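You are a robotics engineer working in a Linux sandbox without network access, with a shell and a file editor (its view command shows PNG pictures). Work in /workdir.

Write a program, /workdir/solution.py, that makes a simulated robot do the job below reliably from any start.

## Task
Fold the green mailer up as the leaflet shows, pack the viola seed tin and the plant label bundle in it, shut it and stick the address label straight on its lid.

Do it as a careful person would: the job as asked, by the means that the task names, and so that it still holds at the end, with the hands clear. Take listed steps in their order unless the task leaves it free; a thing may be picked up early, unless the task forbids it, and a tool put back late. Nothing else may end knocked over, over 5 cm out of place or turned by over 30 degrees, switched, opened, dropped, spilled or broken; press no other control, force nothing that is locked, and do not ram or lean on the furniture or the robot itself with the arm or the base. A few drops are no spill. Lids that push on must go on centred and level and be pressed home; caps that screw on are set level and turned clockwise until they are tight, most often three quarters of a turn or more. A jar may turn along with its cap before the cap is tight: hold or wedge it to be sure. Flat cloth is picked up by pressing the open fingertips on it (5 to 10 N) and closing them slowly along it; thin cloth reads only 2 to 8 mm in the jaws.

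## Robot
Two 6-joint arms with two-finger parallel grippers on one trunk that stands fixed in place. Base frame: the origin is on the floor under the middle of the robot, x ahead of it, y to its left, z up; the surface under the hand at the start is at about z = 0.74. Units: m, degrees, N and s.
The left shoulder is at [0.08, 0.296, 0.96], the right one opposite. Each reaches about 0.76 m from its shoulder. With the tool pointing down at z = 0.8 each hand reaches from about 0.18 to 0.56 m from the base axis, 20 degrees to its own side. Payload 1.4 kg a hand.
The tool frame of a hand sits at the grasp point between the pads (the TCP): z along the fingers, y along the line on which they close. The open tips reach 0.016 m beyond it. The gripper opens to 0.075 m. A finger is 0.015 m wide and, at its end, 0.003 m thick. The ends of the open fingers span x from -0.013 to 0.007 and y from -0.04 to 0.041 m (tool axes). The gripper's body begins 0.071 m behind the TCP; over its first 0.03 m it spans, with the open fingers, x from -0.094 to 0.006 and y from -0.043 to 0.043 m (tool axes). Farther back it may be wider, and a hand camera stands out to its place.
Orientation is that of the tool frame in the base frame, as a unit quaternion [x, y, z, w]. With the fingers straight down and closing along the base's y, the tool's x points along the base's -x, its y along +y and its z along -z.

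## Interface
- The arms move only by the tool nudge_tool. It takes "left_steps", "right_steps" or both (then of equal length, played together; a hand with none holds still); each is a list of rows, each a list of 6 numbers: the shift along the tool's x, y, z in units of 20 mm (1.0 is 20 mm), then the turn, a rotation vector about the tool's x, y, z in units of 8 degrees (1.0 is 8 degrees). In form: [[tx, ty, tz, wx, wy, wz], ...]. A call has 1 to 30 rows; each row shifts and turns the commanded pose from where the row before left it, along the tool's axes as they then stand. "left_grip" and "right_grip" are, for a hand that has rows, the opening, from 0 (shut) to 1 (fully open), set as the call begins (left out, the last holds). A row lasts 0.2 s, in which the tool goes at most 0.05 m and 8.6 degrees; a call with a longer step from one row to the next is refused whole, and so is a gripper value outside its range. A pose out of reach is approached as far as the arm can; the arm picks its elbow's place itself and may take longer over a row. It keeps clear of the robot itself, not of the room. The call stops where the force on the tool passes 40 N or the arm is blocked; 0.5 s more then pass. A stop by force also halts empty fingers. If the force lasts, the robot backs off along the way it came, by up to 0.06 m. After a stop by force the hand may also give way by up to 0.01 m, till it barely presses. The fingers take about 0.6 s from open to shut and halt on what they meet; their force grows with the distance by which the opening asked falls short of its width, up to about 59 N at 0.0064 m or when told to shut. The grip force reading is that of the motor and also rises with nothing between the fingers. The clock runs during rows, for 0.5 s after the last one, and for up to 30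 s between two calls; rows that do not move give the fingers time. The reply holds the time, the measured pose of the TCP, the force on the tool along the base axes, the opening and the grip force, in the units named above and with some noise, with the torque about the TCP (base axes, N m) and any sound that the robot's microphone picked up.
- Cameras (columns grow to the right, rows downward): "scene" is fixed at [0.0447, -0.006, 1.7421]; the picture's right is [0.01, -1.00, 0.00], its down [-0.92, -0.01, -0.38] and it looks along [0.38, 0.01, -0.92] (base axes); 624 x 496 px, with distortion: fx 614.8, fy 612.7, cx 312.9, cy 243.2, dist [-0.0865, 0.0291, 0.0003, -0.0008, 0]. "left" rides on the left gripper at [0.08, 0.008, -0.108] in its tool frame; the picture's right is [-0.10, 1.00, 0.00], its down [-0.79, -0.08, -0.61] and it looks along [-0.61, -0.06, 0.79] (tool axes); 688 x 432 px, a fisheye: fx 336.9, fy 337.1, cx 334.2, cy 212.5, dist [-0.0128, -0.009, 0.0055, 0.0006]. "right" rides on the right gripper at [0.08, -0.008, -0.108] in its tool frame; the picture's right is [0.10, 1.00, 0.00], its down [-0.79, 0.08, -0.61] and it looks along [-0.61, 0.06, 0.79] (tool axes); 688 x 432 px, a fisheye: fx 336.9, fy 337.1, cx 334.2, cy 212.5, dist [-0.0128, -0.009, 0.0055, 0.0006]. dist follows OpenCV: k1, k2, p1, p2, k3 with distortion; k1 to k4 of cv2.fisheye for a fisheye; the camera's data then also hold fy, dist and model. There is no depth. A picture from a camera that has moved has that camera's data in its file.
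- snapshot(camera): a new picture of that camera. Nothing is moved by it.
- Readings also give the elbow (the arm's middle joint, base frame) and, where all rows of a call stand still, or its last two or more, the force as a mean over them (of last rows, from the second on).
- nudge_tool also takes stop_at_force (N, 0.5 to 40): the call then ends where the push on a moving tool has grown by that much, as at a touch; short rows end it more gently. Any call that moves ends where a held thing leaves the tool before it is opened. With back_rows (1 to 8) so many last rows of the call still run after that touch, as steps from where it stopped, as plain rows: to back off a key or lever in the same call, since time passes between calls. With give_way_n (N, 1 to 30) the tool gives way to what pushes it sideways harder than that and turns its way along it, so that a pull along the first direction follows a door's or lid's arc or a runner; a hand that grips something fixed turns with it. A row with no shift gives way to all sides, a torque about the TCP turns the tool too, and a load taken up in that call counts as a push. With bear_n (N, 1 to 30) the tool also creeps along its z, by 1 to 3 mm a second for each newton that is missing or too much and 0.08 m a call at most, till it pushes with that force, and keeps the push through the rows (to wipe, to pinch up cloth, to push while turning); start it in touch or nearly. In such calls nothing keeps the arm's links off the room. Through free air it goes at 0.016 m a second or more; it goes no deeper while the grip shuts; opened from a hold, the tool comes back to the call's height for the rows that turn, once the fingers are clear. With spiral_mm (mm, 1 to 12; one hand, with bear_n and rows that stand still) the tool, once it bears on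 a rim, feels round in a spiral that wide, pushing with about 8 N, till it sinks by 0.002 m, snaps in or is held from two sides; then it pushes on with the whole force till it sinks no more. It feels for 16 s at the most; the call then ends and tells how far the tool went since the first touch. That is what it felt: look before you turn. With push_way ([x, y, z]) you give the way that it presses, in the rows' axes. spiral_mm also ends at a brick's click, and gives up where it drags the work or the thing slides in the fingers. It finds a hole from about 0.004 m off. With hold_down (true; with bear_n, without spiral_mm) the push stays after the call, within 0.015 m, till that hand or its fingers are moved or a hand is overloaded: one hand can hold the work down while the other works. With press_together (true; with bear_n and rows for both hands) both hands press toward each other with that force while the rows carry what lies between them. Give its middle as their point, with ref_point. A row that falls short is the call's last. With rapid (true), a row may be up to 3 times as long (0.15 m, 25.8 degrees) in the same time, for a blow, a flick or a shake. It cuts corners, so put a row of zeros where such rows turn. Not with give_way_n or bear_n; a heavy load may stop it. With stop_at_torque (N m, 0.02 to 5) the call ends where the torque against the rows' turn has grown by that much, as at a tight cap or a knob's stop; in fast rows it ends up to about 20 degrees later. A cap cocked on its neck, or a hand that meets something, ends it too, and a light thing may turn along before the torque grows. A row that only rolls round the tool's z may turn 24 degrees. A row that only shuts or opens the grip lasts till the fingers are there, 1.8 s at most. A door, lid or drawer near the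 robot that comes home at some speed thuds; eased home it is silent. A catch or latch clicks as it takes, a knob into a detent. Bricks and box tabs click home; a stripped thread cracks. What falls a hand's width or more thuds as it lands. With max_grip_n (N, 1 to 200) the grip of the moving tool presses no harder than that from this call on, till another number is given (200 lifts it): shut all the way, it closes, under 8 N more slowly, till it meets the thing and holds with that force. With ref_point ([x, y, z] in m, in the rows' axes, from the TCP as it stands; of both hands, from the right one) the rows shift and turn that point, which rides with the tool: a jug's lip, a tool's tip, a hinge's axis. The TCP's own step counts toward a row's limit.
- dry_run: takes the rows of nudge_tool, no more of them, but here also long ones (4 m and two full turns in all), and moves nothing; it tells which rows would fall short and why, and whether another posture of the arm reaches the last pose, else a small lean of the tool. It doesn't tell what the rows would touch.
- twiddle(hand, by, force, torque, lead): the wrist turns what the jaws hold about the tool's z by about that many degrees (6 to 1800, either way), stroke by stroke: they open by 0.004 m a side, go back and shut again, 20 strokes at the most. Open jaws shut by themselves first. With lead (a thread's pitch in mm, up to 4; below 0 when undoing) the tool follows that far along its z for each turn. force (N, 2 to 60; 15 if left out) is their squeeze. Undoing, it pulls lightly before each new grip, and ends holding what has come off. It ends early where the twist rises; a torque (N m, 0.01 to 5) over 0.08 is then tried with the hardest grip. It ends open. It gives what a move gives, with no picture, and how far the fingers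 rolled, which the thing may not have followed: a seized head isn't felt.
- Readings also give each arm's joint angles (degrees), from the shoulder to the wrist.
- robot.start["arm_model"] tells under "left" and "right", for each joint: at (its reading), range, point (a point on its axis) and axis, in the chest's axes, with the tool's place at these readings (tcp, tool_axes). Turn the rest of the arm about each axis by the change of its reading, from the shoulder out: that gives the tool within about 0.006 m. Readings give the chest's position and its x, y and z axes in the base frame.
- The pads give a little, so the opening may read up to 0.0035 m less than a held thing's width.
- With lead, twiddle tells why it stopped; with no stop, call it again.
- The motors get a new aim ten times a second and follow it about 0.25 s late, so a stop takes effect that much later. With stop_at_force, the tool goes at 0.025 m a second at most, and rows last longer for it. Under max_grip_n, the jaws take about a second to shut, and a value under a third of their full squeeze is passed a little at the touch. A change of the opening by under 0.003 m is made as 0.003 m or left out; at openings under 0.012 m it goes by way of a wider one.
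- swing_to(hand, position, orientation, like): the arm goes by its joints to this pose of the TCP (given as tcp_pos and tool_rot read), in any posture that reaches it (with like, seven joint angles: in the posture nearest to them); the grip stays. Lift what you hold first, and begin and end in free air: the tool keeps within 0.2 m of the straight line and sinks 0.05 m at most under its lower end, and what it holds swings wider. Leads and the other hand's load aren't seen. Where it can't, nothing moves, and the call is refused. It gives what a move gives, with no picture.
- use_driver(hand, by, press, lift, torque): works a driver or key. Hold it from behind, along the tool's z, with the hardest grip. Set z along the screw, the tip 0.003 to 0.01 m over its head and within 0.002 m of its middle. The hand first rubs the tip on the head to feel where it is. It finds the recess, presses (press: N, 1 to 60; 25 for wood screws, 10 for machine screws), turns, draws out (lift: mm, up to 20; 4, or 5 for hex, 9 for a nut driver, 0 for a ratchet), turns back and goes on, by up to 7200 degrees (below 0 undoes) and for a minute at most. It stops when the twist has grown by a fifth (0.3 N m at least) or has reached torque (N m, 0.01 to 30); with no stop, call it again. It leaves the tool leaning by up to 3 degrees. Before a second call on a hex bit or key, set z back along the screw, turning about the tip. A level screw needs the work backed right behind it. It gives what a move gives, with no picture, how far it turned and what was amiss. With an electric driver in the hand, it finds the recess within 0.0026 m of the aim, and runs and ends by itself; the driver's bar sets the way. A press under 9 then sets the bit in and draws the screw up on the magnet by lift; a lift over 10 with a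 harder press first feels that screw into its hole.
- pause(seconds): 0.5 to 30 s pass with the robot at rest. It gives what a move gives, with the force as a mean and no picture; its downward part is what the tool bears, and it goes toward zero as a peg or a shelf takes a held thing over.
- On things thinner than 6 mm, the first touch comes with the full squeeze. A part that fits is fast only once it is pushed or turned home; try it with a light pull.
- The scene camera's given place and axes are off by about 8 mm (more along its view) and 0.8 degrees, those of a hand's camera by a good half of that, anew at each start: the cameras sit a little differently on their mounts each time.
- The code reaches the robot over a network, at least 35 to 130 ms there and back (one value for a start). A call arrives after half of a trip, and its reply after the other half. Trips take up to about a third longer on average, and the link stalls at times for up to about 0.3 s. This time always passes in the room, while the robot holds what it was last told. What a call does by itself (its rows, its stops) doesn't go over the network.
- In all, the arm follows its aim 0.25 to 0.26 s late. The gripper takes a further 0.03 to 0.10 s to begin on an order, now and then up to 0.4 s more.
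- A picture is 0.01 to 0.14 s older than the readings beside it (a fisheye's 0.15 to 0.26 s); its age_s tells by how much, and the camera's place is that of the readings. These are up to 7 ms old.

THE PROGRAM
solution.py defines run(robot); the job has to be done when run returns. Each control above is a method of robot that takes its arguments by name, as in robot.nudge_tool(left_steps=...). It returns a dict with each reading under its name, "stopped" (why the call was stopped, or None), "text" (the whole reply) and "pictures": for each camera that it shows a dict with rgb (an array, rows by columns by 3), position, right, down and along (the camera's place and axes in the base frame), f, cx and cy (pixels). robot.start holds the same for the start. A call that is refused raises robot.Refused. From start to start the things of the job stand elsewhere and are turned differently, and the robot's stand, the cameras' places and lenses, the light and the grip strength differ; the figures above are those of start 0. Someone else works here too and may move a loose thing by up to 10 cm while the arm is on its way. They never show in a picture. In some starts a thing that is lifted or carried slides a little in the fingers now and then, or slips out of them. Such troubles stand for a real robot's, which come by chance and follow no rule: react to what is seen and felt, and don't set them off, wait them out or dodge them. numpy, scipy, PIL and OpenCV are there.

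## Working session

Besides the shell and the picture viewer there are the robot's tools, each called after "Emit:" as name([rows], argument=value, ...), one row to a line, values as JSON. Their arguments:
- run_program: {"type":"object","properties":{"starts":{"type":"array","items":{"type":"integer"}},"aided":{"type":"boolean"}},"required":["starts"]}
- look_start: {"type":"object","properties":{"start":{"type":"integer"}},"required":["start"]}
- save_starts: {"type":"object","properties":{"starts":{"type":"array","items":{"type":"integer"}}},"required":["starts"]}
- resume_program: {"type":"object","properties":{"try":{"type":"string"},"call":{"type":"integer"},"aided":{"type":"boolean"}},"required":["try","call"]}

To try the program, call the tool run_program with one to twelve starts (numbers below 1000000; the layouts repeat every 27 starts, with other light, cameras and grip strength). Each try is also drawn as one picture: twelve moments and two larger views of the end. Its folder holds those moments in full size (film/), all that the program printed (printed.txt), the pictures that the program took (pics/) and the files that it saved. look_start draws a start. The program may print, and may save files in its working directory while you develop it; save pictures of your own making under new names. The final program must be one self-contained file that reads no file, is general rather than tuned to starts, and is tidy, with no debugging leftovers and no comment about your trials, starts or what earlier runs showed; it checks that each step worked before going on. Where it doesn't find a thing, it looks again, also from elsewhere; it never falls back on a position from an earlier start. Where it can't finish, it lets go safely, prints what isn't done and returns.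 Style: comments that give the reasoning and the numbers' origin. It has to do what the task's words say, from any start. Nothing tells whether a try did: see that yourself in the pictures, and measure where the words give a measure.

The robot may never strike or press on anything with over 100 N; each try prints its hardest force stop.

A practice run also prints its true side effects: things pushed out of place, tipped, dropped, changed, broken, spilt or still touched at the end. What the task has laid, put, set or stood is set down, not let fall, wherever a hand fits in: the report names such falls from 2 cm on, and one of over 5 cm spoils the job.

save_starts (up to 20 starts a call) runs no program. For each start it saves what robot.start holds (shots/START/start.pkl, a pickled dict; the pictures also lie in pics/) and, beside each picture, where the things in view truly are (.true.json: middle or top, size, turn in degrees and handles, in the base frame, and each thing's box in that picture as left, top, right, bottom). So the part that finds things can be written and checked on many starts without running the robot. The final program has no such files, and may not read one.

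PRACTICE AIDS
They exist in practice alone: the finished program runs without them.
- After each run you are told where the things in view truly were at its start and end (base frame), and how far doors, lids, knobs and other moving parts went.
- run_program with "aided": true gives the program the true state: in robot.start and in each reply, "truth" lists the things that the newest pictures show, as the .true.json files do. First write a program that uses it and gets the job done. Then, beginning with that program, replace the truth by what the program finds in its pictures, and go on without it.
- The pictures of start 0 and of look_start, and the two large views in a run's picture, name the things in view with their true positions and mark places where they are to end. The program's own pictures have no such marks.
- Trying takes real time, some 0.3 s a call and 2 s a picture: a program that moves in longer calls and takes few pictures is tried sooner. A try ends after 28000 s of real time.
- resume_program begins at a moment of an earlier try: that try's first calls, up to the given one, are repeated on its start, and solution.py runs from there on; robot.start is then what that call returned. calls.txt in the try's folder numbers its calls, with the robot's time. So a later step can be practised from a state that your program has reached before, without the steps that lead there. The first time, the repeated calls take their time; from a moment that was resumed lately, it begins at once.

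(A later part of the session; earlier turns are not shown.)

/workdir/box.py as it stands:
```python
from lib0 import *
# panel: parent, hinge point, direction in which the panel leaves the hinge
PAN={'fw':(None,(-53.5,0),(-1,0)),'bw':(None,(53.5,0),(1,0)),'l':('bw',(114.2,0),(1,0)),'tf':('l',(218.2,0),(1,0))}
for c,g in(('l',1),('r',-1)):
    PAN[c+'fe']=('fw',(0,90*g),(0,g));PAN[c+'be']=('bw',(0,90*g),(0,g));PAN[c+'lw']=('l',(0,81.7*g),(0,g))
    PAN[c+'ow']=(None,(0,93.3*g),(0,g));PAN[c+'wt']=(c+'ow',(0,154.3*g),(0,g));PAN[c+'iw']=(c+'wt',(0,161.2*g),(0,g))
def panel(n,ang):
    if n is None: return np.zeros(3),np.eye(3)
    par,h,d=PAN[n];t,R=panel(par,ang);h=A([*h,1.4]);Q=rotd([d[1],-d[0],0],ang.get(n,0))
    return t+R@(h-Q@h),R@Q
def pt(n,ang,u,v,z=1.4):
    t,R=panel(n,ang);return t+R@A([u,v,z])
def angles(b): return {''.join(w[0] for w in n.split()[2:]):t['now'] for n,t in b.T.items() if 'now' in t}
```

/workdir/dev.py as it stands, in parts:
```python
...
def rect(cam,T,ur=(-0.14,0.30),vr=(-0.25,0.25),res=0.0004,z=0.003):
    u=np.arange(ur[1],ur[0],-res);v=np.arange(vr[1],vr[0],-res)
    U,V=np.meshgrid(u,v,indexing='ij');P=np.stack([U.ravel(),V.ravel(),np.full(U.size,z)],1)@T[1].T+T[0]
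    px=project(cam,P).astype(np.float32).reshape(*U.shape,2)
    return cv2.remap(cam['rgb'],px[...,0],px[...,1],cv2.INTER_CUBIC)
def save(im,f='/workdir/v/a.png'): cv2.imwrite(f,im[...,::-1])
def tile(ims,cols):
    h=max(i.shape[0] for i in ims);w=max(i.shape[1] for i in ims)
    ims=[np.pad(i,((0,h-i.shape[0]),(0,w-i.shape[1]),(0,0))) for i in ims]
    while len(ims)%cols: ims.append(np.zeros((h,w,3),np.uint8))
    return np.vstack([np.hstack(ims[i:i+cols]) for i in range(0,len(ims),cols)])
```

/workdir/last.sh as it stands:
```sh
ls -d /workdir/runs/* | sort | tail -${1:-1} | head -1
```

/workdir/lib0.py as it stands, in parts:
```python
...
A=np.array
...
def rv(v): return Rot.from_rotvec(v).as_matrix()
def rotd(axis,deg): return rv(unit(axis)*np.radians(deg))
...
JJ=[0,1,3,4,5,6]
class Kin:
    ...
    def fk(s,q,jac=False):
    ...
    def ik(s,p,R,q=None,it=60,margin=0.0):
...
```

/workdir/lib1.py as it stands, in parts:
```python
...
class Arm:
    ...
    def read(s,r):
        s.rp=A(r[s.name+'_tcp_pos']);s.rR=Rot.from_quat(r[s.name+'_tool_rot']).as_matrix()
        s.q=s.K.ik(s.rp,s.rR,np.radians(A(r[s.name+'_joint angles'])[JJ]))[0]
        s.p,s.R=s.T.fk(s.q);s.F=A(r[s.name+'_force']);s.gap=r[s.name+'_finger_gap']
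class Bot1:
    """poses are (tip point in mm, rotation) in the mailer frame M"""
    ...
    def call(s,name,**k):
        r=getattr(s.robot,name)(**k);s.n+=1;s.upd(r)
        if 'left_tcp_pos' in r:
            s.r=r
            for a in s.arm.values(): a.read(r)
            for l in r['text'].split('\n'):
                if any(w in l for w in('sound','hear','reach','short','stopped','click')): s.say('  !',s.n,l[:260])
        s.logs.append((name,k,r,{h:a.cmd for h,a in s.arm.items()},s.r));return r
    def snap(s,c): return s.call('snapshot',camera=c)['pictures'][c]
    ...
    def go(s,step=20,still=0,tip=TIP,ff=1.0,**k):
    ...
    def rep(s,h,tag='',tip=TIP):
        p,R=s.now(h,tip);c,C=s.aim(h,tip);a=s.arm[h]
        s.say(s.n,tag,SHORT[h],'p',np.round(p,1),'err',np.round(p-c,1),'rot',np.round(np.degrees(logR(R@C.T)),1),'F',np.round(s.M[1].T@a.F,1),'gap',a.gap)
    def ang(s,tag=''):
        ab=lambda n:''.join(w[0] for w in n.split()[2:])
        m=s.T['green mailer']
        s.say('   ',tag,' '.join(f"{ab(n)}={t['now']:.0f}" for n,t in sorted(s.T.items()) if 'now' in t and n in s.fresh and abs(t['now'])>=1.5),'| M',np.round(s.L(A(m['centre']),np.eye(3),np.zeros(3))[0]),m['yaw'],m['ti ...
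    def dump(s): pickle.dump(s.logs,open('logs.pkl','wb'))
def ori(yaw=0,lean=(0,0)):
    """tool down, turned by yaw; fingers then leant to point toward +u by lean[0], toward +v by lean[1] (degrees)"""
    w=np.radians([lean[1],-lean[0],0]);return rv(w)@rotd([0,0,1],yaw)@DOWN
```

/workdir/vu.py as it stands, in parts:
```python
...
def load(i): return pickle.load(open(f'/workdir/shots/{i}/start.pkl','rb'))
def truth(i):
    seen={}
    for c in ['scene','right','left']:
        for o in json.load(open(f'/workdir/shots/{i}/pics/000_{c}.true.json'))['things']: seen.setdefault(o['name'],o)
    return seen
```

```bash
cd /workdir; cat fit0.py cal2.py cal3.py dev.py vu.py; cat exp/e7.py exp/e8.py exp/e9.py
```

```text
from dev import *
from scipy.ndimage import map_coordinates, gaussian_filter
HALF=A([(272.4,0),(272.4,58),(267,72),(254,77.2),(218,77.2),(218,83),(210.5,83),(192.5,133.7),(160,133.7),(141.5,120.5),(125,103.5),(117.5,90),(111.5,90),(110,114),(95.5,138),(56,138),(54.7,138),(54.7,154),(50.3,154),(50.3,161),(47.5,219),(-47.5,219),(-50.3,161),(-50.3,154),(-54.7,154),(-54.7,138),(-56,138),(-95.5,138),(-110,114),(-111.5,90),(-113.5,90),(-113.5,12)])/1000
def samples(half,step=0.004):
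    P=[];N=[]
    for sg in (1,-1):
        for a,b in zip(half[:-1],half[1:]):
            d=b-a;L=np.linalg.norm(d)
            if L<0.008: continue
            n=A([d[1],-d[0]])/L
            for t in np.arange(0.003,L-0.002,step):
                p=a+d*t/L;P.append([p[0],sg*p[1],0.0025]);N.append([n[0],sg*n[1],0])
    return A(P),A(N)
def green(rgb):
    f=gaussian_filter(rgb.astype(np.float32),(0.6,0.6,0))
    return (f[...,1]-f[...,0])/(f[...,1]+f[...,0]+8)
def moved(cam,x,c0):
    R=rv(x[3:]);c=dict(cam)
    c['position']=c0+R@(cam['position']-c0)+x[:3]
    for k in('right','down','along'): c[k]=R@cam[k]
    return c
def fit(cam,T,half=HALF,radii=(40,30,20,12,8,5,3,3)):
    G=green(cam['rgb']);V=cam['rgb'].astype(np.float32).mean(2)
    P,N=samples(half);P=P@T[1].T+T[0];N=N@T[1].T
    c0=cam['position'].copy();x=np.zeros(6)
    for it,rad in enumerate(radii):
        c=moved(cam,x,c0);px=project(c,P);n=project(c,P+0.001*N)-px
        t=project(c,P+0.001*np.cross([0,0,1],N))-px;t/=np.linalg.norm(t,axis=1)[:,None]
        n=n-t*(n*t).sum(1)[:,None];n/=np.linalg.norm(n,axis=1)[:,None]
        s=np.arange(-rad-4,rad+4.1,0.5);q=px[:,None]+n[:,None]*s[None,:,None]
        g=map_coordinates(G,[q[...,1],q[...,0]],order=1,cval=np.nan);v=map_coordinates(V,[q[...,1],q[...,0]],order=1,cval=0)
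        d=g[:,:-4]-g[:,4:];d=np.nan_to_num(d)[:,6:-6];ss=s[8:-8]
        k=np.argmax(d*(1-0.3*np.abs(ss)/rad),1);i=np.arange(len(k))
        ok=(d[i,k]>0.08)&(v[i,k+16]>v[i,k]*1.15)&(g[i,k+16]<-0.03)
        km=np.clip(k,2,d.shape[1]-3);w=np.stack([d[i,km+j] for j in range(-2,3)],1).clip(1e-6)**2
        off=ss[km]+(w@np.arange(-2,3))/w.sum(1)*0.5
        J=np.stack([((project(moved(cam,x+1e-5*e,c0),P)-px)*n).sum(1)/1e-5 for e in np.eye(6)],1)
        dx=np.zeros(6);pr=np.diag(1/A([.02,.02,.02,.08,.08,.08])**2)*(1+rad**2/4)
        for _ in range(8):
            r=off-J@dx;W=ok/(1+(r/(rad/5+0.2))**2)
            dx=np.linalg.solve(J.T@(J*W[:,None])+pr,J.T@(W*off)-pr@x)
        x+=dx
    return moved(cam,x,c0),x,ok.sum(),np.median(np.abs(r[ok]))
if __name__=='__main__':
    Pc=pics('004_start0');T=(A([0.262,0.030,0.740]),rotd([0,0,1],6.3));acc=[]
    for n,h,cam,r in Pc:
        c,x,k,e=fit(cam,T)
        if h!='scene':
            p=A(r[h+'_tcp_pos']);dp=x[:3]+(rv(x[3:])-np.eye(3))@(p-cam['position'])
            print(n,h,k,round(e,2),'cam',np.round(x[:3]*1000,1),'rot',np.round(np.degrees(x[3:]),1),'tcp',np.round(dp*1000,1),np.round(r[h+'_joint angles']))
        im=rect(c,T,ur=(-0.125,0.285),vr=(-0.235,0.235),res=0.0003).astype(np.float32)
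        im[im.sum(2)<20]=np.nan
        g=green(np.nan_to_num(im));bad=(np.abs(g+0.0)<0.035)&(np.nan_to_num(im).mean(2)<90);bad=cv2.morphologyEx(bad.astype(np.uint8),cv2.MORPH_OPEN,np.ones((15,15)))>0
        im[bad]=np.nan;acc.append(im[:,:im.shape[1]//2]);acc.append(im[:,::-1][:,:im.shape[1]//2])
    m=np.nan_to_num(np.nanmedian(acc,0));m=(m*1.5).clip(0,255).astype(np.uint8).copy()
    for u in range(-120,290,20):
        y=int((285-u)/0.3);cv2.line(m,(0,y),(12,y),(255,0,0));cv2.putText(m,str(u),(14,y+4),0,0.4,(0,0,0))
    for v in range(0,240,20):
        x=int((235-v)/0.3);cv2.line(m,(x,0),(x,12),(255,0,0));cv2.putText(m,str(v),(x-10,24),0,0.4,(0,0,0))
    for p in HALF*1000: cv2.circle(m,(int((235-p[1])/0.3),int((285-p[0])/0.3)),2,(255,0,0),-1)
    save(m)
from dev import *
from scipy.optimize import least_squares
out=pickle.load(open('v/cal18.pkl','rb'));s=pickle.load(open('shots/18/start.pkl','rb'))
np.set_printoptions(suppress=True,linewidth=160,precision=2)
for h in('right','left'):
    K=Kin(s['arm_model'][h]);D=[o for o in out if o[0]==h]
    Q=[];S=[];TG=[];e0=[]
    for o in D:
        q,_=K.ik(o[2],o[3],np.radians(o[1]));qc,_=K.ik(*o[9],q);Q.append(q);S.append(np.degrees(qc-q))
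        p,R,J,P=K.fk(q,True);e0.append(np.degrees(q)-o[1])
        # gravity moment proxy: masses at elbow, wrist, tool
        pts=[(P[2],1.0,2),(P[3],1.0,3),(p-0.1*R[:,2]-0.044*R[:,0],1.0,6)]
        TG.append([sum(m*np.cross(x-P[i],[0,0,-9.8])@J[3:,i] for x,m,k in pts if i<k) for i in range(6)])
    Q=A(Q);S=A(S);TG=A(TG);print(h,'ik-read',np.abs(e0).max(0),'cmd-q rng',S.min(0),S.max(0))
    def res(x,use):
        r=[]
        for o,q,sg,tg in zip(D,Q,S,TG):
            qq=q+x[:6]*use[0]+use[3]*x[18:24]*np.clip(sg/np.abs(S).max(0)*1.5,-1,1)+use[4]*x[24:30]*(tg-TG.mean(0))
            p,R=K.fk(qq)
            Rb=rv(x[15:18]*use[2]);p=Rb@(p-K.pt[0])+K.pt[0]+x[12:15]*use[2];R=Rb@R
            p=p+R@x[6:9]*use[1];R=R@rv(x[9:12]*use[1])
            r.append(np.r_[(p-o[2]-o[5])*1000,np.degrees(logR(R@(rv(o[6])@o[3]).T))*3])
        return np.r_[np.ravel(r),x/A([.05]*6+[.004]*3+[.01]*3+[.005]*3+[.02]*3+[.02]*12)*0.5]
    for use in([1,0,0,0,0],[1,1,0,0,0],[1,1,1,0,0],[1,1,0,0,1],[1,1,0,1,0],[1,1,0,1,1],[1,1,1,1,1]):
        f=least_squares(res,np.zeros(30),args=(use,));r=f.fun[:-30].reshape(-1,6);x=f.x
        print(use,'rms',r.std(0),'\n   dq',np.degrees(x[:6]),'mnt',x[6:9]*1000,np.degrees(x[9:12]),'base',x[12:15]*1000,np.degrees(x[15:18]),'\n   bl',np.degrees(x[18:24]),'flex',np.degrees(x[24:30])) if use[3] and use[4] else print(use,'rms',r.std(0))
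from dev import *
from scipy.optimize import least_squares
out=pickle.load(open('v/cal18.pkl','rb'));s=pickle.load(open('shots/18/start.pkl','rb'))
np.set_printoptions(suppress=True,linewidth=160,precision=2)
C={}
for h in('right','left'):
    K=Kin(s['arm_model'][h]);D=[o for o in out if o[0]==h]
    Q=[K.ik(o[2],o[3],np.radians(o[1]))[0] for o in D]
    def res(x):
        r=[]
        for o,q in zip(D,Q):
            p,R=K.fk(q+x[:6])
            Rb=rv(x[15:18]);p=Rb@(p-K.pt[0])+K.pt[0]+x[12:15];R=Rb@R
            p=p+R@x[6:9];R=R@rv(x[9:12])
            r.append(np.r_[(p-o[2]-o[5])*1000,np.degrees(logR(R@(rv(o[6])@o[3]).T))*3])
        return np.r_[np.ravel(r),x/A([.05]*6+[.004]*3+[.01]*3+[.005]*3+[.02]*3)*0.8]
    x=least_squares(res,np.zeros(18)).x;C[h]=x;print(h,np.degrees(x[:6]),x[6:9]*1000,np.degrees(x[9:12]),x[12:15]*1000,np.degrees(x[15:]))
pickle.dump(C,open('v/C18.pkl','wb'))
# where would the fingertips' camera-side corners be seen?
P=pics('005_start18');ims=[]
for n,h,cam,r in (P[0],P[40],P[-1]):
    p=A(r[h+'_tcp_pos']);R=Rot.from_quat(r[h+'_tool_rot']).as_matrix();x=C[h];g=r[h+'_finger_gap']/2
    pts=A([[xx,sg*(g+t),0.016] for xx in(0.005,-0.010) for sg in(1,-1) for t in(0,0.003)])
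    pts=(pts-x[6:9])@rv(x[9:12])
    im=cv2.resize((cam['rgb'][150:230,220:460].astype(float)*2).clip(0,255).astype(np.uint8),None,fx=4,fy=4,interpolation=cv2.INTER_CUBIC)
    for k,u in enumerate(project(cam,p+pts@R.T)): cv2.circle(im,(int((u[0]-220+.5)*4),int((u[1]-150+.5)*4)),2,(255,0,0) if k<4 else (255,255,0),-1)
    ims.append(im)
save(tile(ims,1))
import sys; sys.path.insert(0,'/workdir')
from lib0 import *
def pics(run):
    L=pickle.load(open(f'/workdir/runs/{run}/logs.pkl','rb')); out=[]
    for i,l in enumerate(L):
        if l[0]=='snapshot':
            c=l[1]['camera']; out.append((i+1,c,l[2]['pictures'][c],l[4]))
    return out
def rect(cam,T,ur=(-0.14,0.30),vr=(-0.25,0.25),res=0.0004,z=0.003):
    u=np.arange(ur[1],ur[0],-res);v=np.arange(vr[1],vr[0],-res)
    U,V=np.meshgrid(u,v,indexing='ij');P=np.stack([U.ravel(),V.ravel(),np.full(U.size,z)],1)@T[1].T+T[0]
    px=project(cam,P).astype(np.float32).reshape(*U.shape,2)
    return cv2.remap(cam['rgb'],px[...,0],px[...,1],cv2.INTER_CUBIC)
def save(im,f='/workdir/v/a.png'): cv2.imwrite(f,im[...,::-1])
def tile(ims,cols):
    h=max(i.shape[0] for i in ims);w=max(i.shape[1] for i in ims)
    ims=[np.pad(i,((0,h-i.shape[0]),(0,w-i.shape[1]),(0,0))) for i in ims]
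    while len(ims)%cols: ims.append(np.zeros((h,w,3),np.uint8))
    return np.vstack([np.hstack(ims[i:i+cols]) for i in range(0,len(ims),cols)])
import pickle, json, numpy as np, cv2
from PIL import Image
def proj(cam,P):
    P=np.atleast_2d(P)-cam['position']
    x=P@cam['right'];y=P@cam['down'];z=P@cam['along']
    d=cam.get('dist',[0]*5)
    if cam.get('model')=='fisheye':
        r=np.hypot(x,y)+1e-12;th=np.arctan2(r,z)
        td=th*(1+d[0]*th**2+d[1]*th**4+d[2]*th**6+d[3]*th**8)
        u,v=x/r*td,y/r*td
    else:
        a,b=x/z,y/z;r2=a*a+b*b;k=1+d[0]*r2+d[1]*r2**2+d[4]*r2**3
        u=a*k+2*d[2]*a*b+d[3]*(r2+2*a*a);v=b*k+d[2]*(r2+2*b*b)+2*d[3]*a*b
    return np.stack([cam['f']*u+cam['cx'],cam.get('fy',cam['f'])*v+cam['cy']],-1)
def load(i): return pickle.load(open(f'/workdir/shots/{i}/start.pkl','rb'))
def truth(i):
    seen={}
    for c in ['scene','right','left']:
        for o in json.load(open(f'/workdir/shots/{i}/pics/000_{c}.true.json'))['things']: seen.setdefault(o['name'],o)
    return seen
import sys; sys.path.insert(0,'/workdir')
from lib1 import *
from box import *
def run(robot):
    b=Bot1(robot)
    b.swing('left',[170,150,90],ori(0,(15,-12)));b.swing('right',[100,-30,90],ori(90,(20,25)))
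    b.go(right=[([100,-30,15],),([100,-30,2],),(None,None,[0,0,-14])],right_grip=0,still=1);b.rep('right')
    b.snap('left')
    f=A([0.002,0.0375,0.016])
    b.go(left=[([175,148,20],),([175,148,-1],None,[0,0,-1]),([175,134,-1],None,[0,-7,-2],4)],tip=f);b.rep('left',tip=f);b.ang()
    for a in (10,20,30,40,50):
        t=np.radians(a);p=pt('llw',{'llw':a},175,134,0)
        b.go(left=[(p,None,7*A([0,-np.cos(t),-np.sin(t)])+3*A([0,-np.sin(t),np.cos(t)]))],tip=f);b.rep('left',a,tip=f);b.ang()
    b.go(left=[(b.now('left',f)[0]+[0,20,10],None,0),([175,160,80],)],tip=f);b.ang('released')
    b.go(right=[(None,None,0),([100,-30,20],),([20,-20,20],ori(90,(20,25))),([20,-20,2],),(None,None,[0,0,-18])],still=1);b.rep('right')
    b.snap('scene');b.ang();b.ck('b')
    b.dump()
import sys; sys.path.insert(0,'/workdir')
from lib1 import *
from box import *
def run(robot):
    b=Bot1(robot,ck='/workdir/v/b18.ck')
    b.M=(A([0.363,0.028,0.740]),rotd([0,0,1],9))
    def grasp(al,w=38,back=0):
        an={'bw':al,'llw':w};t,R=panel('llw',an)
        ps=np.radians(np.interp(al,[0,60,130],[15,-10,-35]))
        z=A([np.sin(ps),-np.cos(ps),0])
        return pt('llw',an,170,106)-back*R@z,R@frame(z,y=[0,0,-1])
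    p,R=grasp(0)
    b.go(left=[(p+[0,45,25],R)],left_grip=0.3)
    b.go(left=[(p+[0,45,-3],),(p+[0,0,-3],)],still=1,step=10);b.rep('left');b.snap('left');b.ang()
    b.go(left=[(p,)],left_grip=0,max_grip_n=25,still=5);b.rep('left');b.snap('scene');b.ang()
    a0=0
    for amax,hold in ((30,0),(60,0),(60,10),(90,0),(110,0),(110,10),(125,0)):
        b.go(left=[grasp(a) for a in np.linspace(a0,amax,8)],left_grip=0,still=1);b.rep('left',amax);b.ang('max')
        if hold: b.call('pause',seconds=hold);b.ang('held')
        a0=max(0,amax*0.55-15)
        b.go(left=[grasp(a) for a in np.linspace(amax,amax*0.7,4)],still=1)
        b.go(left=[grasp(a) for a in np.linspace(amax*0.7,amax*0.55,4)],left_grip=0.5,still=3);b.ang('open');b.rep('left')
        a0=angles(b)['bw']
        b.go(left=[grasp(a0)],still=1);b.ang('open2');b.snap('scene');a0=angles(b)['bw']
        b.go(left=[grasp(a0)],left_grip=0,still=5)
    b.dump()
import sys; sys.path.insert(0,'/workdir')
from lib1 import *
from box import *
def run(robot):
    b=Bot1(robot,ck='/workdir/v/b18.ck')
    b.M=(A([0.363,0.028,0.740]),rotd([0,0,1],9))
    b.go(right=[(None,None,0),([20,-20,20],),([140,-40,20],ori(90,(20,35))),([140,-40,2],),(None,None,[0,0,-14])])
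    b.go(left=[([175,150,40],ori(0,(15,-25)))],left_grip=0,still=2)
    b.go(left=[([175,150,2],)]);b.snap('left')
    P=lambda a,r=36:pt('llw',{'llw':a},175,81.7+r,-3)
    b.go(left=[(P(10),),(P(30),),(P(50),)],step=10);b.ang()
    a0=50
    for amax,hold in ((90,0),(120,0),(150,0),(150,0),(150,15),(175,0),(190,0),(190,10)):
        b.go(left=[(P(a),ori(0,(15,np.interp(a,[40,120],[-25,-12])))) for a in np.linspace(a0,amax,8)],still=1);b.rep('left',amax);b.ang('max')
        if hold: b.call('pause',seconds=hold);b.ang('held')
        a0=40
        b.go(left=[(P(a),) for a in np.linspace(amax,a0,8)],still=1);b.ang('rest')
    b.call('pause',seconds=30);b.ang('rest30')
    b.dump()
```

View /workdir/start0/pics/000_scene.png

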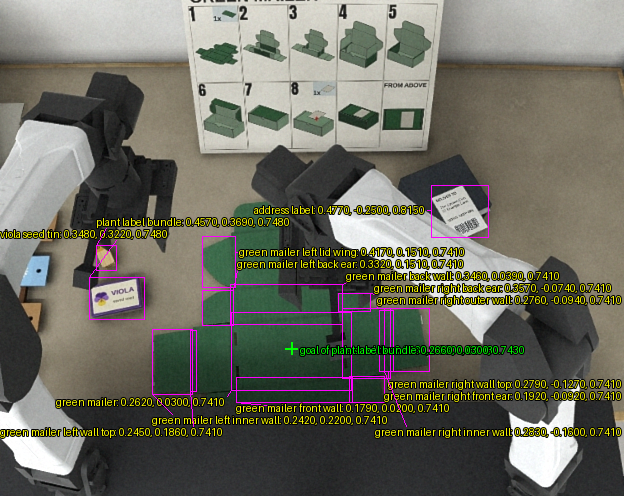

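```bash
cd /workdir; cat > exp/e10.py <<'EOF'
import sys; sys.path.insert(0,'/workdir')
from lib1 import *
from box import *
def run(robot):
    b=Bot1(robot,ck='/workdir/v/b18.ck')
    b.M=(A([0.363,0.028,0.740]),rotd([0,0,1],9))
    b.go(right=[(None,None,0),([20,-20,20],),([125,-35,20],ori(90,(20,35))),([125,-35,2],),(None,None,[0,0,-8])]);b.rep('right')
    b.go(left=[([175,150,40],ori(0,(15,-25)))],left_grip=0,still=2)
    b.go(left=[([175,150,2],)]);b.snap('left')
    P=lambda a,r=36:pt('llw',{'llw':a},175,81.7+r,-3)
    b.go(left=[(P(10),),(P(30),),(P(50),)],step=10);b.ang()
    a0=50
    for amax,hold in ((90,0),(120,0),(150,0),(150,0),(150,15),(175,0),(190,0),(190,10)):
        b.go(left=[(P(a),ori(0,(15,np.interp(a,[40,120],[-25,-12])))) for a in np.linspace(a0,amax,8)],still=1);b.rep('left',amax);b.ang('max')
        if hold: b.call('pause',seconds=hold);b.ang('held')
        a0=40
        b.go(left=[(P(a),) for a in np.linspace(amax,a0,8)],still=1);b.ang('rest')
    b.call('pause',seconds=30);b.ang('rest30')
    b.dump()
EOF
cp exp/e10.py solution.py
```

```text
(no output)
```

Emit:
resume_program(try="009_start18", call=13, aided=true)

```text
start 18: the program ran to its end; ended at 124 s after 24 calls; force stops 0; side effects: sp box lid is still touched; picture: runs/012_start18/film.png
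truly, at the start (base frame, m): green mailer middle [0.361, 0.026, 0.741], turned -80.0 degrees; viola seed tin middle [0.336, 0.333, 0.748], turned -84.0 degrees; green mailer inside top [0.365, 0.027, 0.743], turned -80.0 degrees; plant label bundle middle [0.573, 0.271, 0.748], turned 88.0 degrees; address label middle [0.583, -0.3, 0.815], turned -84.0 degrees; green mailer left inner wall middle [0.327, 0.214, 0.741], turned to 0.0 degrees (shut 90.0, open 0.0); green mailer left wall top middle [0.333, 0.182, 0.741], turned to 0.0 degrees (shut 90.0, open 0.0); green mailer left outer wall middle [0.339, 0.148, 0.741], turned to -0.0 degrees (shut 90.0, open 0.0); green mailer left front ear middle [0.259, 0.123, 0.741], turned to -0.0 degrees (shut 90.0, open 0.0); green mailer left back ear middle [0.422, 0.152, 0.741], turned to 0.0 degrees (shut 90.0, open 0.0); green mailer right front ear middle [0.3, -0.1, 0.741], turned to -0.0 degrees (shut 90.0, open 0.0); green mailer front wall middle [0.278, 0.011, 0.741], turned to 0.0 degrees (shut 90.0, open 0.0); green mailer right outer wall middle [0.383, -0.096, 0.741], turned to -0.0 degrees (shut 90.0, open 0.0); green mailer right wall top middle [0.389, -0.129, 0.741], turned to 0.0 degrees (shut 90.0, open 0.0); green mailer right inner wall middle [0.395, -0.162, 0.741], turned to 0.0 degrees (shut 90.0, open 0.0); green mailer left lid wing middle [0.506, 0.158, 0.741], turned to 0.0 degrees (shut 90.0, open 0.0)
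truly, at the end (base frame, m): green mailer middle [0.366, 0.031, 0.742], turned -81.0 degrees; viola seed tin middle [0.336, 0.333, 0.748], turned -84.0 degrees; green mailer inside top [0.37, 0.032, 0.743], turned -81.0 degrees; plant label bundle middle [0.573, 0.271, 0.748], turned 88.0 degrees; address label middle [0.583, -0.3, 0.815], turned -84.0 degrees; green mailer left lid wing middle [0.52, 0.132, 0.763], turned to 103.5 degrees (shut 90.0, open 0.0); green mailer back wall middle [0.449, 0.044, 0.741], turned to -0.1 degrees (shut 90.0, open 0.0); green mailer lid middle [0.531, 0.056, 0.741], turned to 0.1 degrees (shut 90.0, open 0.0); green mailer right back ear middle [0.465, -0.069, 0.742], turned to 0.3 degrees (shut 90.0, open 0.0); green mailer right lid wing middle [0.547, -0.047, 0.742], turned to 0.3 degrees (shut 90.0, open 0.0); green mailer left back ear middle [0.431, 0.155, 0.742], turned to 0.1 degrees (shut 90.0, open 0.0); green mailer tuck flap middle [0.609, 0.068, 0.742], turned to 0.0 degrees (shut 90.0, open 0.0); green mailer right outer wall middle [0.385, -0.092, 0.742], turned to 0.0 degrees (shut 90.0, open 0.0); green mailer right wall top middle [0.39, -0.125, 0.742], turned to -0.0 degrees (shut 90.0, open 0.0); green mailer left outer wall middle [0.348, 0.154, 0.742], turned to -0.0 degrees (shut 90.0, open 0.0); green mailer left wall top middle [0.343, 0.187, 0.742], turned to -0.0 degrees (shut 90.0, open 0.0)
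truly, parts that move: green mailer left inner wall turns from 90 (shut) to 0 (open) degrees: 0 at the start, 0 to 0 on the way, 0 at the end; green mailer left wall top turns from 90 (shut) to 0 (open) degrees: 0 at the start, 0 to 0 on the way, -0 at the end; green mailer left outer wall turns from 90 (shut) to 0 (open) degrees: -0 at the start, -0 to -0 on the way, -0 at the end; green mailer left front ear turns from 90 (shut) to 0 (open) degrees: -0 at the start, -0 to -0 on the way, -0 at the end; green mailer left back ear turns from 90 (shut) to 0 (open) degrees: 0 at the start, 0 to 0.1 on the way, 0.1 at the end; green mailer right front ear turns from 90 (shut) to 0 (open) degrees: -0 at the start, -0 to -0 on the way, 0 at the end; green mailer front wall turns from 90 (shut) to 0 (open) degrees: 0 at the start, 0 to 0.1 on the way, 0.1 at the end; green mailer right outer wall turns from 90 (shut) to 0 (open) degrees: -0 at the start, -0 to -0 on the way, 0 at the end
```

```bash
cd /workdir; cat $(sh last.sh)/log.txt
```

```text
14  R p [122.7 -36.3   3.8] err [-2.3 -1.3  1.8] rot [-0.1  0.  -0.2] F [-1.9 -2.6 14.7] gap 0.0
     llw=43 | M [2. 2. 2.] -81.0 0 
19 90 L p [175.6  95.5  35.8] err [ 0.6  9.4 -1.6] rot [1.3 0.1 0.2] F [-1.7  2.8  0.9] gap 0.0
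    max llw=76 | M [2. 2. 2.] -81.0 0 
    rest llw=49 | M [2. 2. 2.] -81.0 0 
21 120 L p [173.5  77.1  34.2] err [-1.5  9.6 -0.5] rot [1.3 0.6 0. ] F [-2.   2.1  0.6] gap 0.0
    max llw=100 | M [2. 2. 2.] -81.0 0 
    rest llw=57 | M [2. 2. 2.] -81.0 0 
23 150 L p [174.6  59.3  24.9] err [-0.4  6.6  1.7] rot [ 0.8 -0.1  0.3] F [-1.6  1.8  0.9] gap 0.0
    max llw=134 | M [2. 2. 2.] -81.0 0 
    rest llw=69 | M [2. 2. 2.] -81.0 0 
25 150 L p [175.4  55.9  25.8] err [0.4 3.2 2.5] rot [ 0.3 -0.3 -0. ] F [-1.5  2.4  1.2] gap 0.0
    max llw=137 | M [3. 2. 2.] -81.0 0 
    rest llw=74 | M [3. 2. 2.] -81.0 0 
27 150 L p [175.4  56.   26.1] err [0.4 3.3 2.9] rot [ 0.3 -0.2 -0. ] F [-3.4  2.7  1.5] gap 0.0
    max llw=137 | M [3. 2. 2.] -81.0 0 
    held llw=138 | M [3. 2. 2.] -81.0 0 
    rest llw=82 | M [3. 2. 2.] -81.0 0 
30 175 L p [176.1  47.7  13.5] err [1.1 1.5 4.6] rot [-0.2 -0.5 -0.2] F [-1.6  2.6  1.2] gap 0.0
    max llw=160 | M [3. 2. 2.] -81.0 0 
    rest llw=88 | M [3. 2. 2.] -81.0 0 
32 190 L p [177.6  44.8   6. ] err [ 2.6 -0.7  6.5] rot [-0.2 -0.5 -0.2] F [-2.2  0.9  3.1] gap 0.0
    max llw=172 | M [3. 2. 2.] -81.0 0 
    rest llw=94 | M [3. 2. 2.] -81.0 0 
34 190 L p [177.7  45.4   6.1] err [ 2.7 -0.1  6.6] rot [-0.2 -0.6 -0.2] F [-1.5  1.4  3.2] gap 0.0
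    max llw=172 | M [3. 2. 2.] -81.0 0 
    held llw=172 | M [3. 2. 2.] -81.0 0 
    rest llw=104 | M [3. 2. 2.] -81.0 0 
    rest30 llw=104 | M [3. 2. 2.] -81.0 0 
```

```bash
cd /workdir; python - <<'EOF'
s=open('exp/e10.py').read()
s=s.replace("((90,0),(120,0),(150,0),(150,0),(150,15),(175,0),(190,0),(190,10))","((115,0),(115,5),(115,10),(115,30),(115,60),(115,120),(115,0),(115,0),(115,0),(115,0),(115,0),(115,0))")
s=s.replace("if hold: b.call('pause',seconds=hold);b.ang('held')","for k in range(0,hold,30): b.call('pause',seconds=min(30,hold))\n        b.ang(f'held{hold}')").replace(";b.rep('left',amax);b.ang('max')","")
s=s.replace("a0=40","a0=25")
open('exp/e11.py','w').write(s)
EOF
cp exp/e11.py solution.py
```

```text
(no output)
```

Emit:
resume_program(try="009_start18", call=13, aided=true)

```text
start 18: the program ran to its end; ended at 349 s after 39 calls; force stops 0; side effects: sp box lid is still touched; picture: runs/013_start18/film.png
truly, at the start (base frame, m): green mailer middle [0.361, 0.026, 0.741], turned -80.0 degrees; viola seed tin middle [0.336, 0.333, 0.748], turned -84.0 degrees; green mailer inside top [0.365, 0.027, 0.743], turned -80.0 degrees; plant label bundle middle [0.573, 0.271, 0.748], turned 88.0 degrees; address label middle [0.583, -0.3, 0.815], turned -84.0 degrees; green mailer left inner wall middle [0.327, 0.214, 0.741], turned to 0.0 degrees (shut 90.0, open 0.0); green mailer left wall top middle [0.333, 0.182, 0.741], turned to 0.0 degrees (shut 90.0, open 0.0); green mailer left outer wall middle [0.339, 0.148, 0.741], turned to -0.0 degrees (shut 90.0, open 0.0); green mailer left front ear middle [0.259, 0.123, 0.741], turned to -0.0 degrees (shut 90.0, open 0.0); green mailer left back ear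 middle [0.422, 0.152, 0.741], turned to 0.0 degrees (shut 90.0, open 0.0); green mailer right front ear middle [0.3, -0.1, 0.741], turned to -0.0 degrees (shut 90.0, open 0.0); green mailer front wall middle [0.278, 0.011, 0.741], turned to 0.0 degrees (shut 90.0, open 0.0); green mailer right outer wall middle [0.383, -0.096, 0.741], turned to -0.0 degrees (shut 90.0, open 0.0); green mailer right wall top middle [0.389, -0.129, 0.741], turned to 0.0 degrees (shut 90.0, open 0.0); green mailer right inner wall middle [0.395, -0.162, 0.741], turned to 0.0 degrees (shut 90.0, open 0.0); green mailer left lid wing middle [0.506, 0.158, 0.741], turned to 0.0 degrees (shut 90.0, open 0.0)
truly, at the end (base frame, m): green mailer middle [0.367, 0.031, 0.742], turned -81.0 degrees; viola seed tin middle [0.336, 0.333, 0.748], turned -84.0 degrees; green mailer inside top [0.371, 0.031, 0.743], turned -81.0 degrees; plant label bundle middle [0.573, 0.271, 0.748], turned 88.0 degrees; address label middle [0.583, -0.3, 0.815], turned -84.0 degrees; green mailer left lid wing middle [0.518, 0.148, 0.761], turned to 60.8 degrees (shut 90.0, open 0.0); green mailer back wall middle [0.451, 0.044, 0.741], turned to -0.1 degrees (shut 90.0, open 0.0); green mailer lid middle [0.532, 0.057, 0.741], turned to 0.1 degrees (shut 90.0, open 0.0); green mailer right back ear middle [0.467, -0.068, 0.742], turned to 0.3 degrees (shut 90.0, open 0.0); green mailer right lid wing middle [0.548, -0.046, 0.742], turned to 0.3 degrees (shut 90.0, open 0.0); green mailer left back ear middle [0.431, 0.156, 0.742], turned to 0.1 degrees (shut 90.0, open 0.0); green mailer right outer wall middle [0.387, -0.092, 0.741], turned to 0.0 degrees (shut 90.0, open 0.0); green mailer tuck flap middle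 [0.61, 0.069, 0.742], turned to -0.0 degrees (shut 90.0, open 0.0); green mailer right wall top middle [0.392, -0.125, 0.742], turned to -0.0 degrees (shut 90.0, open 0.0); green mailer left outer wall middle [0.348, 0.153, 0.742], turned to -0.0 degrees (shut 90.0, open 0.0); green mailer left wall top middle [0.343, 0.187, 0.742], turned to 0.0 degrees (shut 90.0, open 0.0)
truly, parts that move: green mailer left inner wall turns from 90 (shut) to 0 (open) degrees: 0 at the start, 0 to 0 on the way, 0 at the end; green mailer left wall top turns from 90 (shut) to 0 (open) degrees: 0 at the start, 0 to 0 on the way, 0 at the end; green mailer left outer wall turns from 90 (shut) to 0 (open) degrees: -0 at the start, -0 to -0 on the way, -0 at the end; green mailer left front ear turns from 90 (shut) to 0 (open) degrees: -0 at the start, -0 to -0 on the way, -0 at the end; green mailer left back ear turns from 90 (shut) to 0 (open) degrees: 0 at the start, 0 to 0.1 on the way, 0.1 at the end; green mailer right front ear turns from 90 (shut) to 0 (open) degrees: -0 at the start, -0 to -0 on the way, 0 at the end; green mailer front wall turns from 90 (shut) to 0 (open) degrees: 0 at the start, 0 to 0.1 on the way, 0.1 at the end; green mailer right outer wall turns from 90 (shut) to 0 (open) degrees: -0 at the start, -0 to -0 on the way, 0 at the end
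```

```bash
cd /workdir; cut -d'|' -f1 $(sh last.sh)/log.txt | paste - -
```

```text
14  R p [121.9 -36.6   3.8] err [-3.1 -1.6  1.8] rot [-0.1  0.2 -0.3] F [-2.6 -2.5 12.7] gap 0.0	     llw=42 
    held0 llw=95 	    rest llw=51 
    held5 llw=96 	    rest llw=55 
    held10 llw=99 	    rest llw=58 
    held30 llw=102 	    rest llw=60 
    held60 llw=104 	    rest llw=61 
    held120 llw=104 	    rest llw=61 
    held0 llw=101 	    rest llw=61 
    held0 llw=100 	    rest llw=61 
    held0 llw=100 	    rest llw=61 
    held0 llw=100 	    rest llw=61 
    held0 llw=100 	    rest llw=61 
    held0 llw=98 	    rest llw=61 
    rest30 llw=61 	
```

```bash
cd /workdir
python - <<'EOF'
from vu import *
from lib0 import *
from dev import *
ims=[]
for i in range(27):
    s=load(i);T=truth(i);cam=s['pictures']['scene']
    im=rect(cam,(A([0,0,0.74]),np.eye(3)),ur=(0.05,0.85),vr=(-0.6,0.6),res=0.004,z=0).copy()
    m=T['green mailer']
    from fit0 import HALF
    R=rotd([0,0,1],m['yaw']+90)[:2,:2];O=np.r_[HALF,(HALF*[1,-1])[::-1]]@R.T+m['centre'][:2]
    f=lambda P:np.stack([(0.6-P[:,1])/0.004,(0.85-P[:,0])/0.004],1).round().astype(np.int32)
    cv2.polylines(im,[f(O)],True,(255,0,0))
    cv2.putText(im,f"{i} {m['centre'][0]:.2f} {m['centre'][1]:.2f} {m['yaw']+90:.0f}",(2,12),0,0.45,(255,255,0))
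    ims.append(im)
save(tile(ims,5))
EOF
```

```text
(no output)
```

View /workdir/v/a.png

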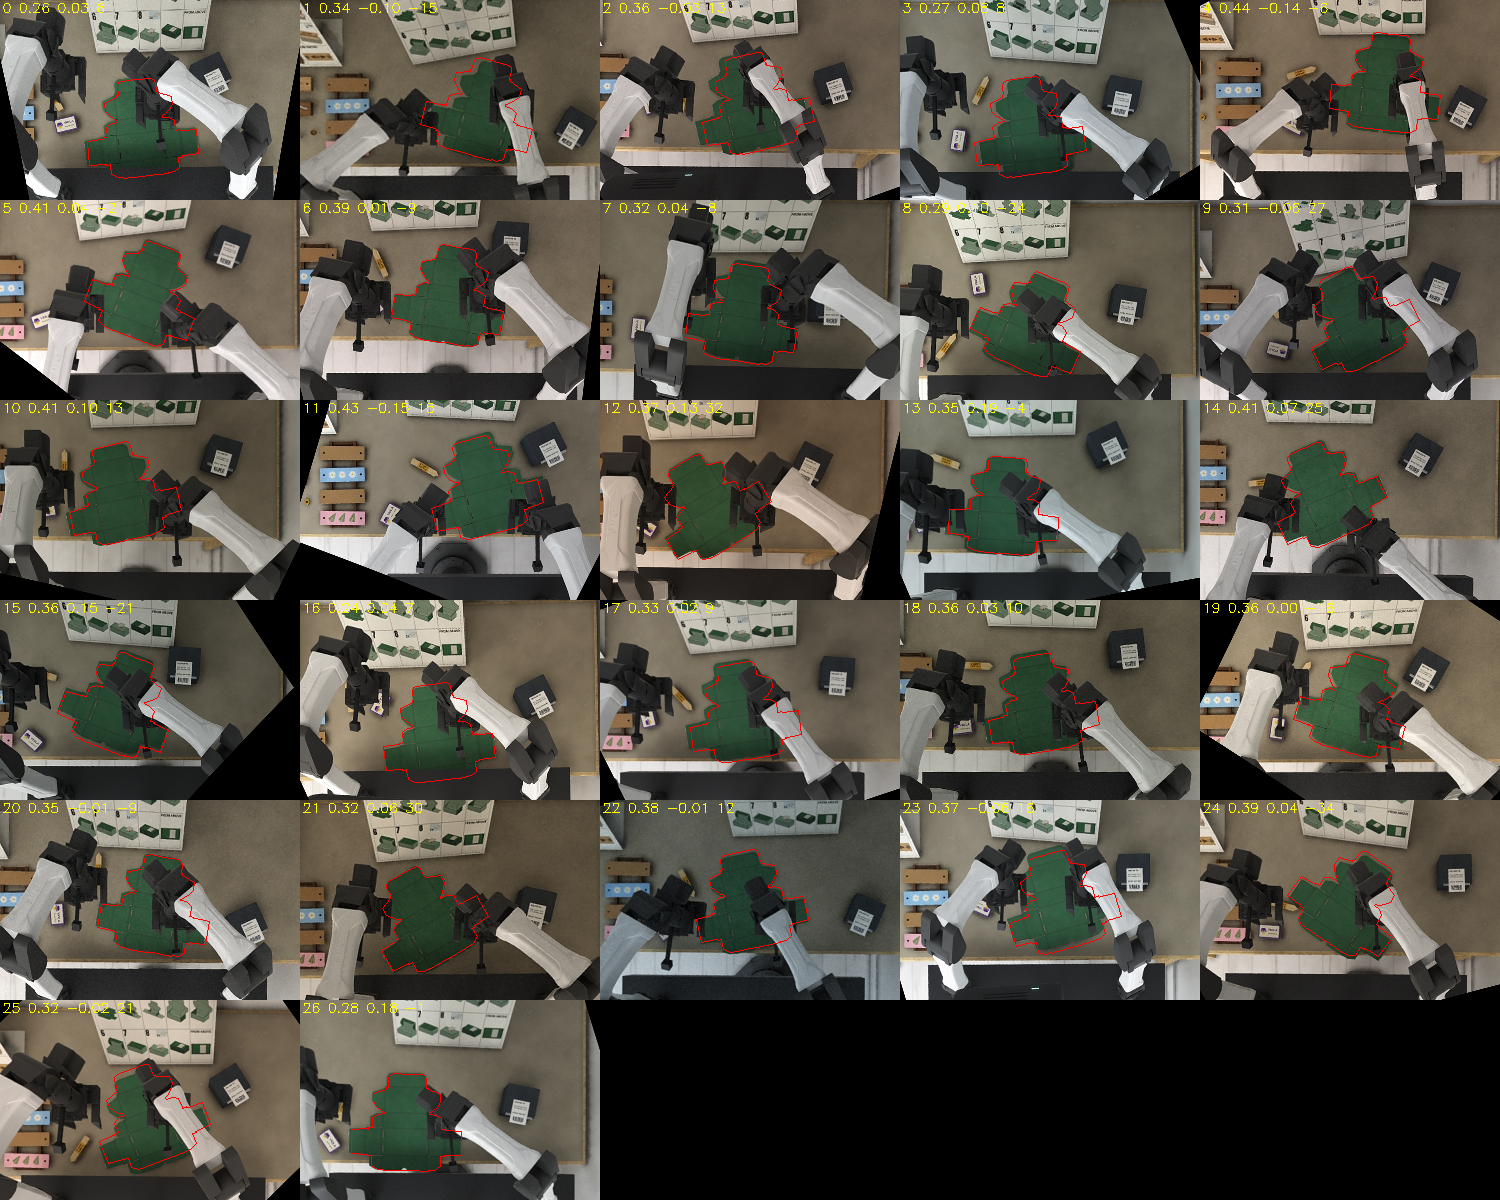

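```bash
cd /workdir; python - <<'EOF'
from dev import *
import lib1
np.set_printoptions(suppress=True,linewidth=160,precision=2)
L=pickle.load(open('runs/011_start18/logs.pkl','rb'))
print(L[0][2]['text'][:900])
s=pickle.load(open('shots/18/start.pkl','rb'))
print({k:np.round(A(v),3).tolist() for k,v in s['arm_model']['left'].items() if k in('at','range','point','axis','tcp')})
for run in('004_start0','005_start18'):
  L=pickle.load(open(f'runs/{run}/logs.pkl','rb'));s=pickle.load(open(f"shots/{run.split('start')[1]}/start.pkl",'rb'))
  for h in('left','right'):
    K=Kin(s['arm_model'][h]);E=[];D=[];G=[];qp=None
    for l in L:
        if l[0]=='snapshot' or h+'_tcp_pos' not in l[2]: continue
        r=l[2];q=K.ik(A(r[h+'_tcp_pos']),Rot.from_quat(r[h+'_tool_rot']).as_matrix(),np.radians(A(r[h+'_joint angles'])[JJ]))[0]
        qc=K.ik(*l[3][h],q)[0]
        if l[0]=='nudge_tool' and h+'_steps' in l[1] and qp is not None and not r['stopped']:
            rows=l[1][h+'_steps'];p,R=l[3][h];w=[x for x in rows if np.abs(x).max()>0]
            if w:
                x=A(w[-1]);R0=R@rv(np.radians(x[3:]*8)).T;q0=K.ik(p-R0@x[:3]*0.02,R0,qc)[0]
                E.append(np.degrees(qc-q));D.append(np.degrees(qc-q0))
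                p,R,J,P=K.fk(q,True);pts=[(P[2],1.0,2),(P[3],1.0,3),(p-0.1*R[:,2]-0.044*R[:,0],1.0,6)]
                G.append([sum(m*np.cross(x-P[i],[0,0,-9.8])@J[3:,i] for x,m,k in pts if i<k) for i in range(6)])
        qp=q
    E=A(E);D=A(D);G=A(G);print(run,h,len(E))
    for j in range(6):
        ok=np.abs(D[:,j])>0.5
        if ok.sum()<6: continue
        X=np.c_[np.sign(D[ok,j]),np.ones(ok.sum()),G[ok,j],np.sign(D[ok,j])*(np.abs(G[ok,j])-np.abs(G[ok,j]).mean())];c=np.linalg.lstsq(X,E[ok,j],rcond=1e-6)[0]
        print('  j',j,ok.sum(),'fric,const,sag,loadfric',c,'res',round((E[ok,j]-X@c).std(),3),'G',round(G[:,j].mean(),1))
EOF
```

```text
clock: 20.5
left_tcp_pos: [0.5073, 0.1812, 0.84]
left_tool_rot: [-0.104, 0.983, -0.078, 0.129]
left_force: [0.0, -0.3, -0.5]
left_wrist_torque: [-0.01, 0.05, 0.0]
left_finger_gap: 0.0751
left_grip_force: 0.0
left_joint angles: [11.2, 40.6, 0.0, 81.7, 40.9, 85.9, 23.9]
left_elbow: [0.248, 0.2631, 1.1599]
right_tcp_pos: [0.4981, -0.0012, 0.7643]
right_tool_rot: [0.7, -0.618, -0.134, -0.332]
right_force: [0.1, -0.7, 1.0]
right_wrist_torque: [0.06, 0.0, -0.01]
right_finger_gap: 0.0
right_grip_force: 0.1
right_joint angles: [30.2, 48.3, 0.0, 94.9, 2.3, 64.4, -58.8]
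right_elbow: [0.2479, -0.1909, 1.136]
right joints allow a turn about the tool's z of: [180.0, -50.0]
chest position: [-0.0001, -0.0, 0.96]
chest axes: [[1.0, 0.0, 0.0], [0.0, 1.0, 0.0], [0.0, 0.0, 1.0]]
stops so far: 1, the hardest at 40 N
stopped in row 15 (right hand): the force on the tool passed its limit at 40 N (the readings
{'at': [11.85, 7.51, 0.0, 102.16, 70.08, 90.19, 11.7], 'range': [[-148.0, 173.0], [-88.0, 118.0], [0.0, 0.0], [2.0, 175.0], [-88.0, 88.0], [2.0, 178.0], [-118.0, 118.0]], 'point': [[0.06, 0.3, -0.041], [0.08, 0.296, 0.0], [0.08, 0.296, 0.0], [0.113, 0.289, 0.262], [0.359, 0.237, 0.236], [0.398, 0.229, 0.162], [0.359, 0.237, 0.126]], 'axis': [[0.0, 0.0, -1.0], [0.205, 0.979, 0.0], [0.0, 0.0, 0.0], [0.205, 0.979, 0.0], [0.205, 0.979, 0.0], [0.979, -0.205, 0.004], [-0.005, -0.002, 1.0]], 'tcp': [0.316, 0.238, -0.005]}
004_start0 left 0Traceback (most recent call last):
  File "<stdin>", line 26, in <module>
IndexError: too many indices for array: array is 1-dimensional, but 2 were indexed
```

```bash
cd /workdir; cat > fr.py <<'EOF'
from dev import *
import lib1
np.set_printoptions(suppress=True,linewidth=160,precision=2)
L=pickle.load(open('runs/011_start18/logs.pkl','rb'))
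print(L[0][2]['text'][880:1500])
for run in('004_start0','005_start18'):
  L=pickle.load(open(f'runs/{run}/logs.pkl','rb'));s=pickle.load(open(f"shots/{run.split('start')[1]}/start.pkl",'rb'))
  for h in('left','right'):
    K=Kin(s['arm_model'][h]);E=[];D=[];G=[];qp=None
    for l in L:
        if l[0]=='snapshot' or h+'_tcp_pos' not in l[2]: continue
        r=l[2];q=K.ik(A(r[h+'_tcp_pos']),Rot.from_quat(r[h+'_tool_rot']).as_matrix(),np.radians(A(r[h+'_joint angles'])[JJ]))[0]
        qc=K.ik(*l[3][h],q)[0]
        if qp is not None and np.abs(qc-qp).max()>0.01: d=np.degrees(qc-qp)
        if l[0] in('nudge_tool','pause') and qp is not None and not r['stopped'] and 'd' in dir() and np.abs(qc-q).max()<0.05:
                E.append(np.degrees(qc-q));D.append(d)
                p,R,J,P=K.fk(q,True);pts=[(P[2],1.0,2),(P[3],1.0,3),(p-0.1*R[:,2]-0.044*R[:,0],1.0,6)]
                G.append([sum(m*np.cross(x-P[i],[0,0,-9.8])@J[3:,i] for x,m,k in pts if i<k) for i in range(6)])
        qp=qc
    E=A(E);D=A(D);G=A(G);print(run,h,len(E))
    if not len(E): continue
    for j in range(6):
        ok=np.abs(D[:,j])>2
        if ok.sum()<6: continue
        X=np.c_[np.sign(D[ok,j]),np.ones(ok.sum()),G[ok,j]-G[ok,j].mean(),np.sign(D[ok,j])*(np.abs(G[ok,j])-np.abs(G[ok,j]).mean())];c=np.linalg.lstsq(X,E[ok,j],rcond=1e-6)[0]
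        print('  j',j,ok.sum(),'fric,const,sag,loadfric',c,'res',round((E[ok,j]-X@c).std(),3),'G',round(G[:,j].mean(),1))
EOF
python fr.py
```

```text
t 40 N (the readings are from after the stop); the commanded pose is now the measured one
004_start0 left 0
004_start0 right 36
  j 0 36 fric,const,sag,loadfric [ 0.02 -0.02  0.    0.  ] res 0.224 G 0.0
  j 1 36 fric,const,sag,loadfric [ 0.11  0.11 -1.02 -1.02] res 0.511 G 8.2
  j 2 36 fric,const,sag,loadfric [-0.08 -0.08 -0.42 -0.42] res 0.459 G 4.8
  j 3 36 fric,const,sag,loadfric [ 0.05 -0.05 19.35 -9.27] res 0.347 G -0.0
  j 5 36 fric,const,sag,loadfric [     0.01     -0.01 -49463.32   5842.54] res 0.28 G 0.0
005_start18 left 76
  j 0 76 fric,const,sag,loadfric [ 0.01 -0.    0.    0.  ] res 0.173 G 0.0
  j 1 34 fric,const,sag,loadfric [ 0.2   0.02 -0.15 -0.06] res 0.599 G 8.0
  j 2 73 fric,const,sag,loadfric [-0.06  0.05  0.12 -0.19] res 0.42 G 4.7
  j 3 73 fric,const,sag,loadfric [ 0.11 -0.07  0.13 -0.53] res 0.249 G 0.0
  j 4 72 fric,const,sag,loadfric [0.05 0.02 1.42 6.07] res 0.299 G 0.0
  j 5 70 fric,const,sag,loadfric [  -0.     -0.16 1383.67 3142.65] res 0.255 G 0.0
005_start18 right 76
  j 0 67 fric,const,sag,loadfric [ 0.07 -0.03  0.    0.  ] res 0.174 G 0.0
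  j 1 73 fric,const,sag,loadfric [ 0.41 -0.   -0.06 -0.08] res 0.63 G 8.4
  j 2 73 fric,const,sag,loadfric [ 0.04 -0.    0.18 -1.13] res 0.428 G 4.9
  j 3 70 fric,const,sag,loadfric [ 0.09  0.33 -1.58 -0.54] res 0.416 G 0.1
  j 4 76 fric,const,sag,loadfric [ 0.39 -0.01  0.09 -0.03] res 0.092 G -0.0
  j 5 73 fric,const,sag,loadfric [   0.15   -0.04   59.23 -165.7 ] res 0.166 G 0.0
```

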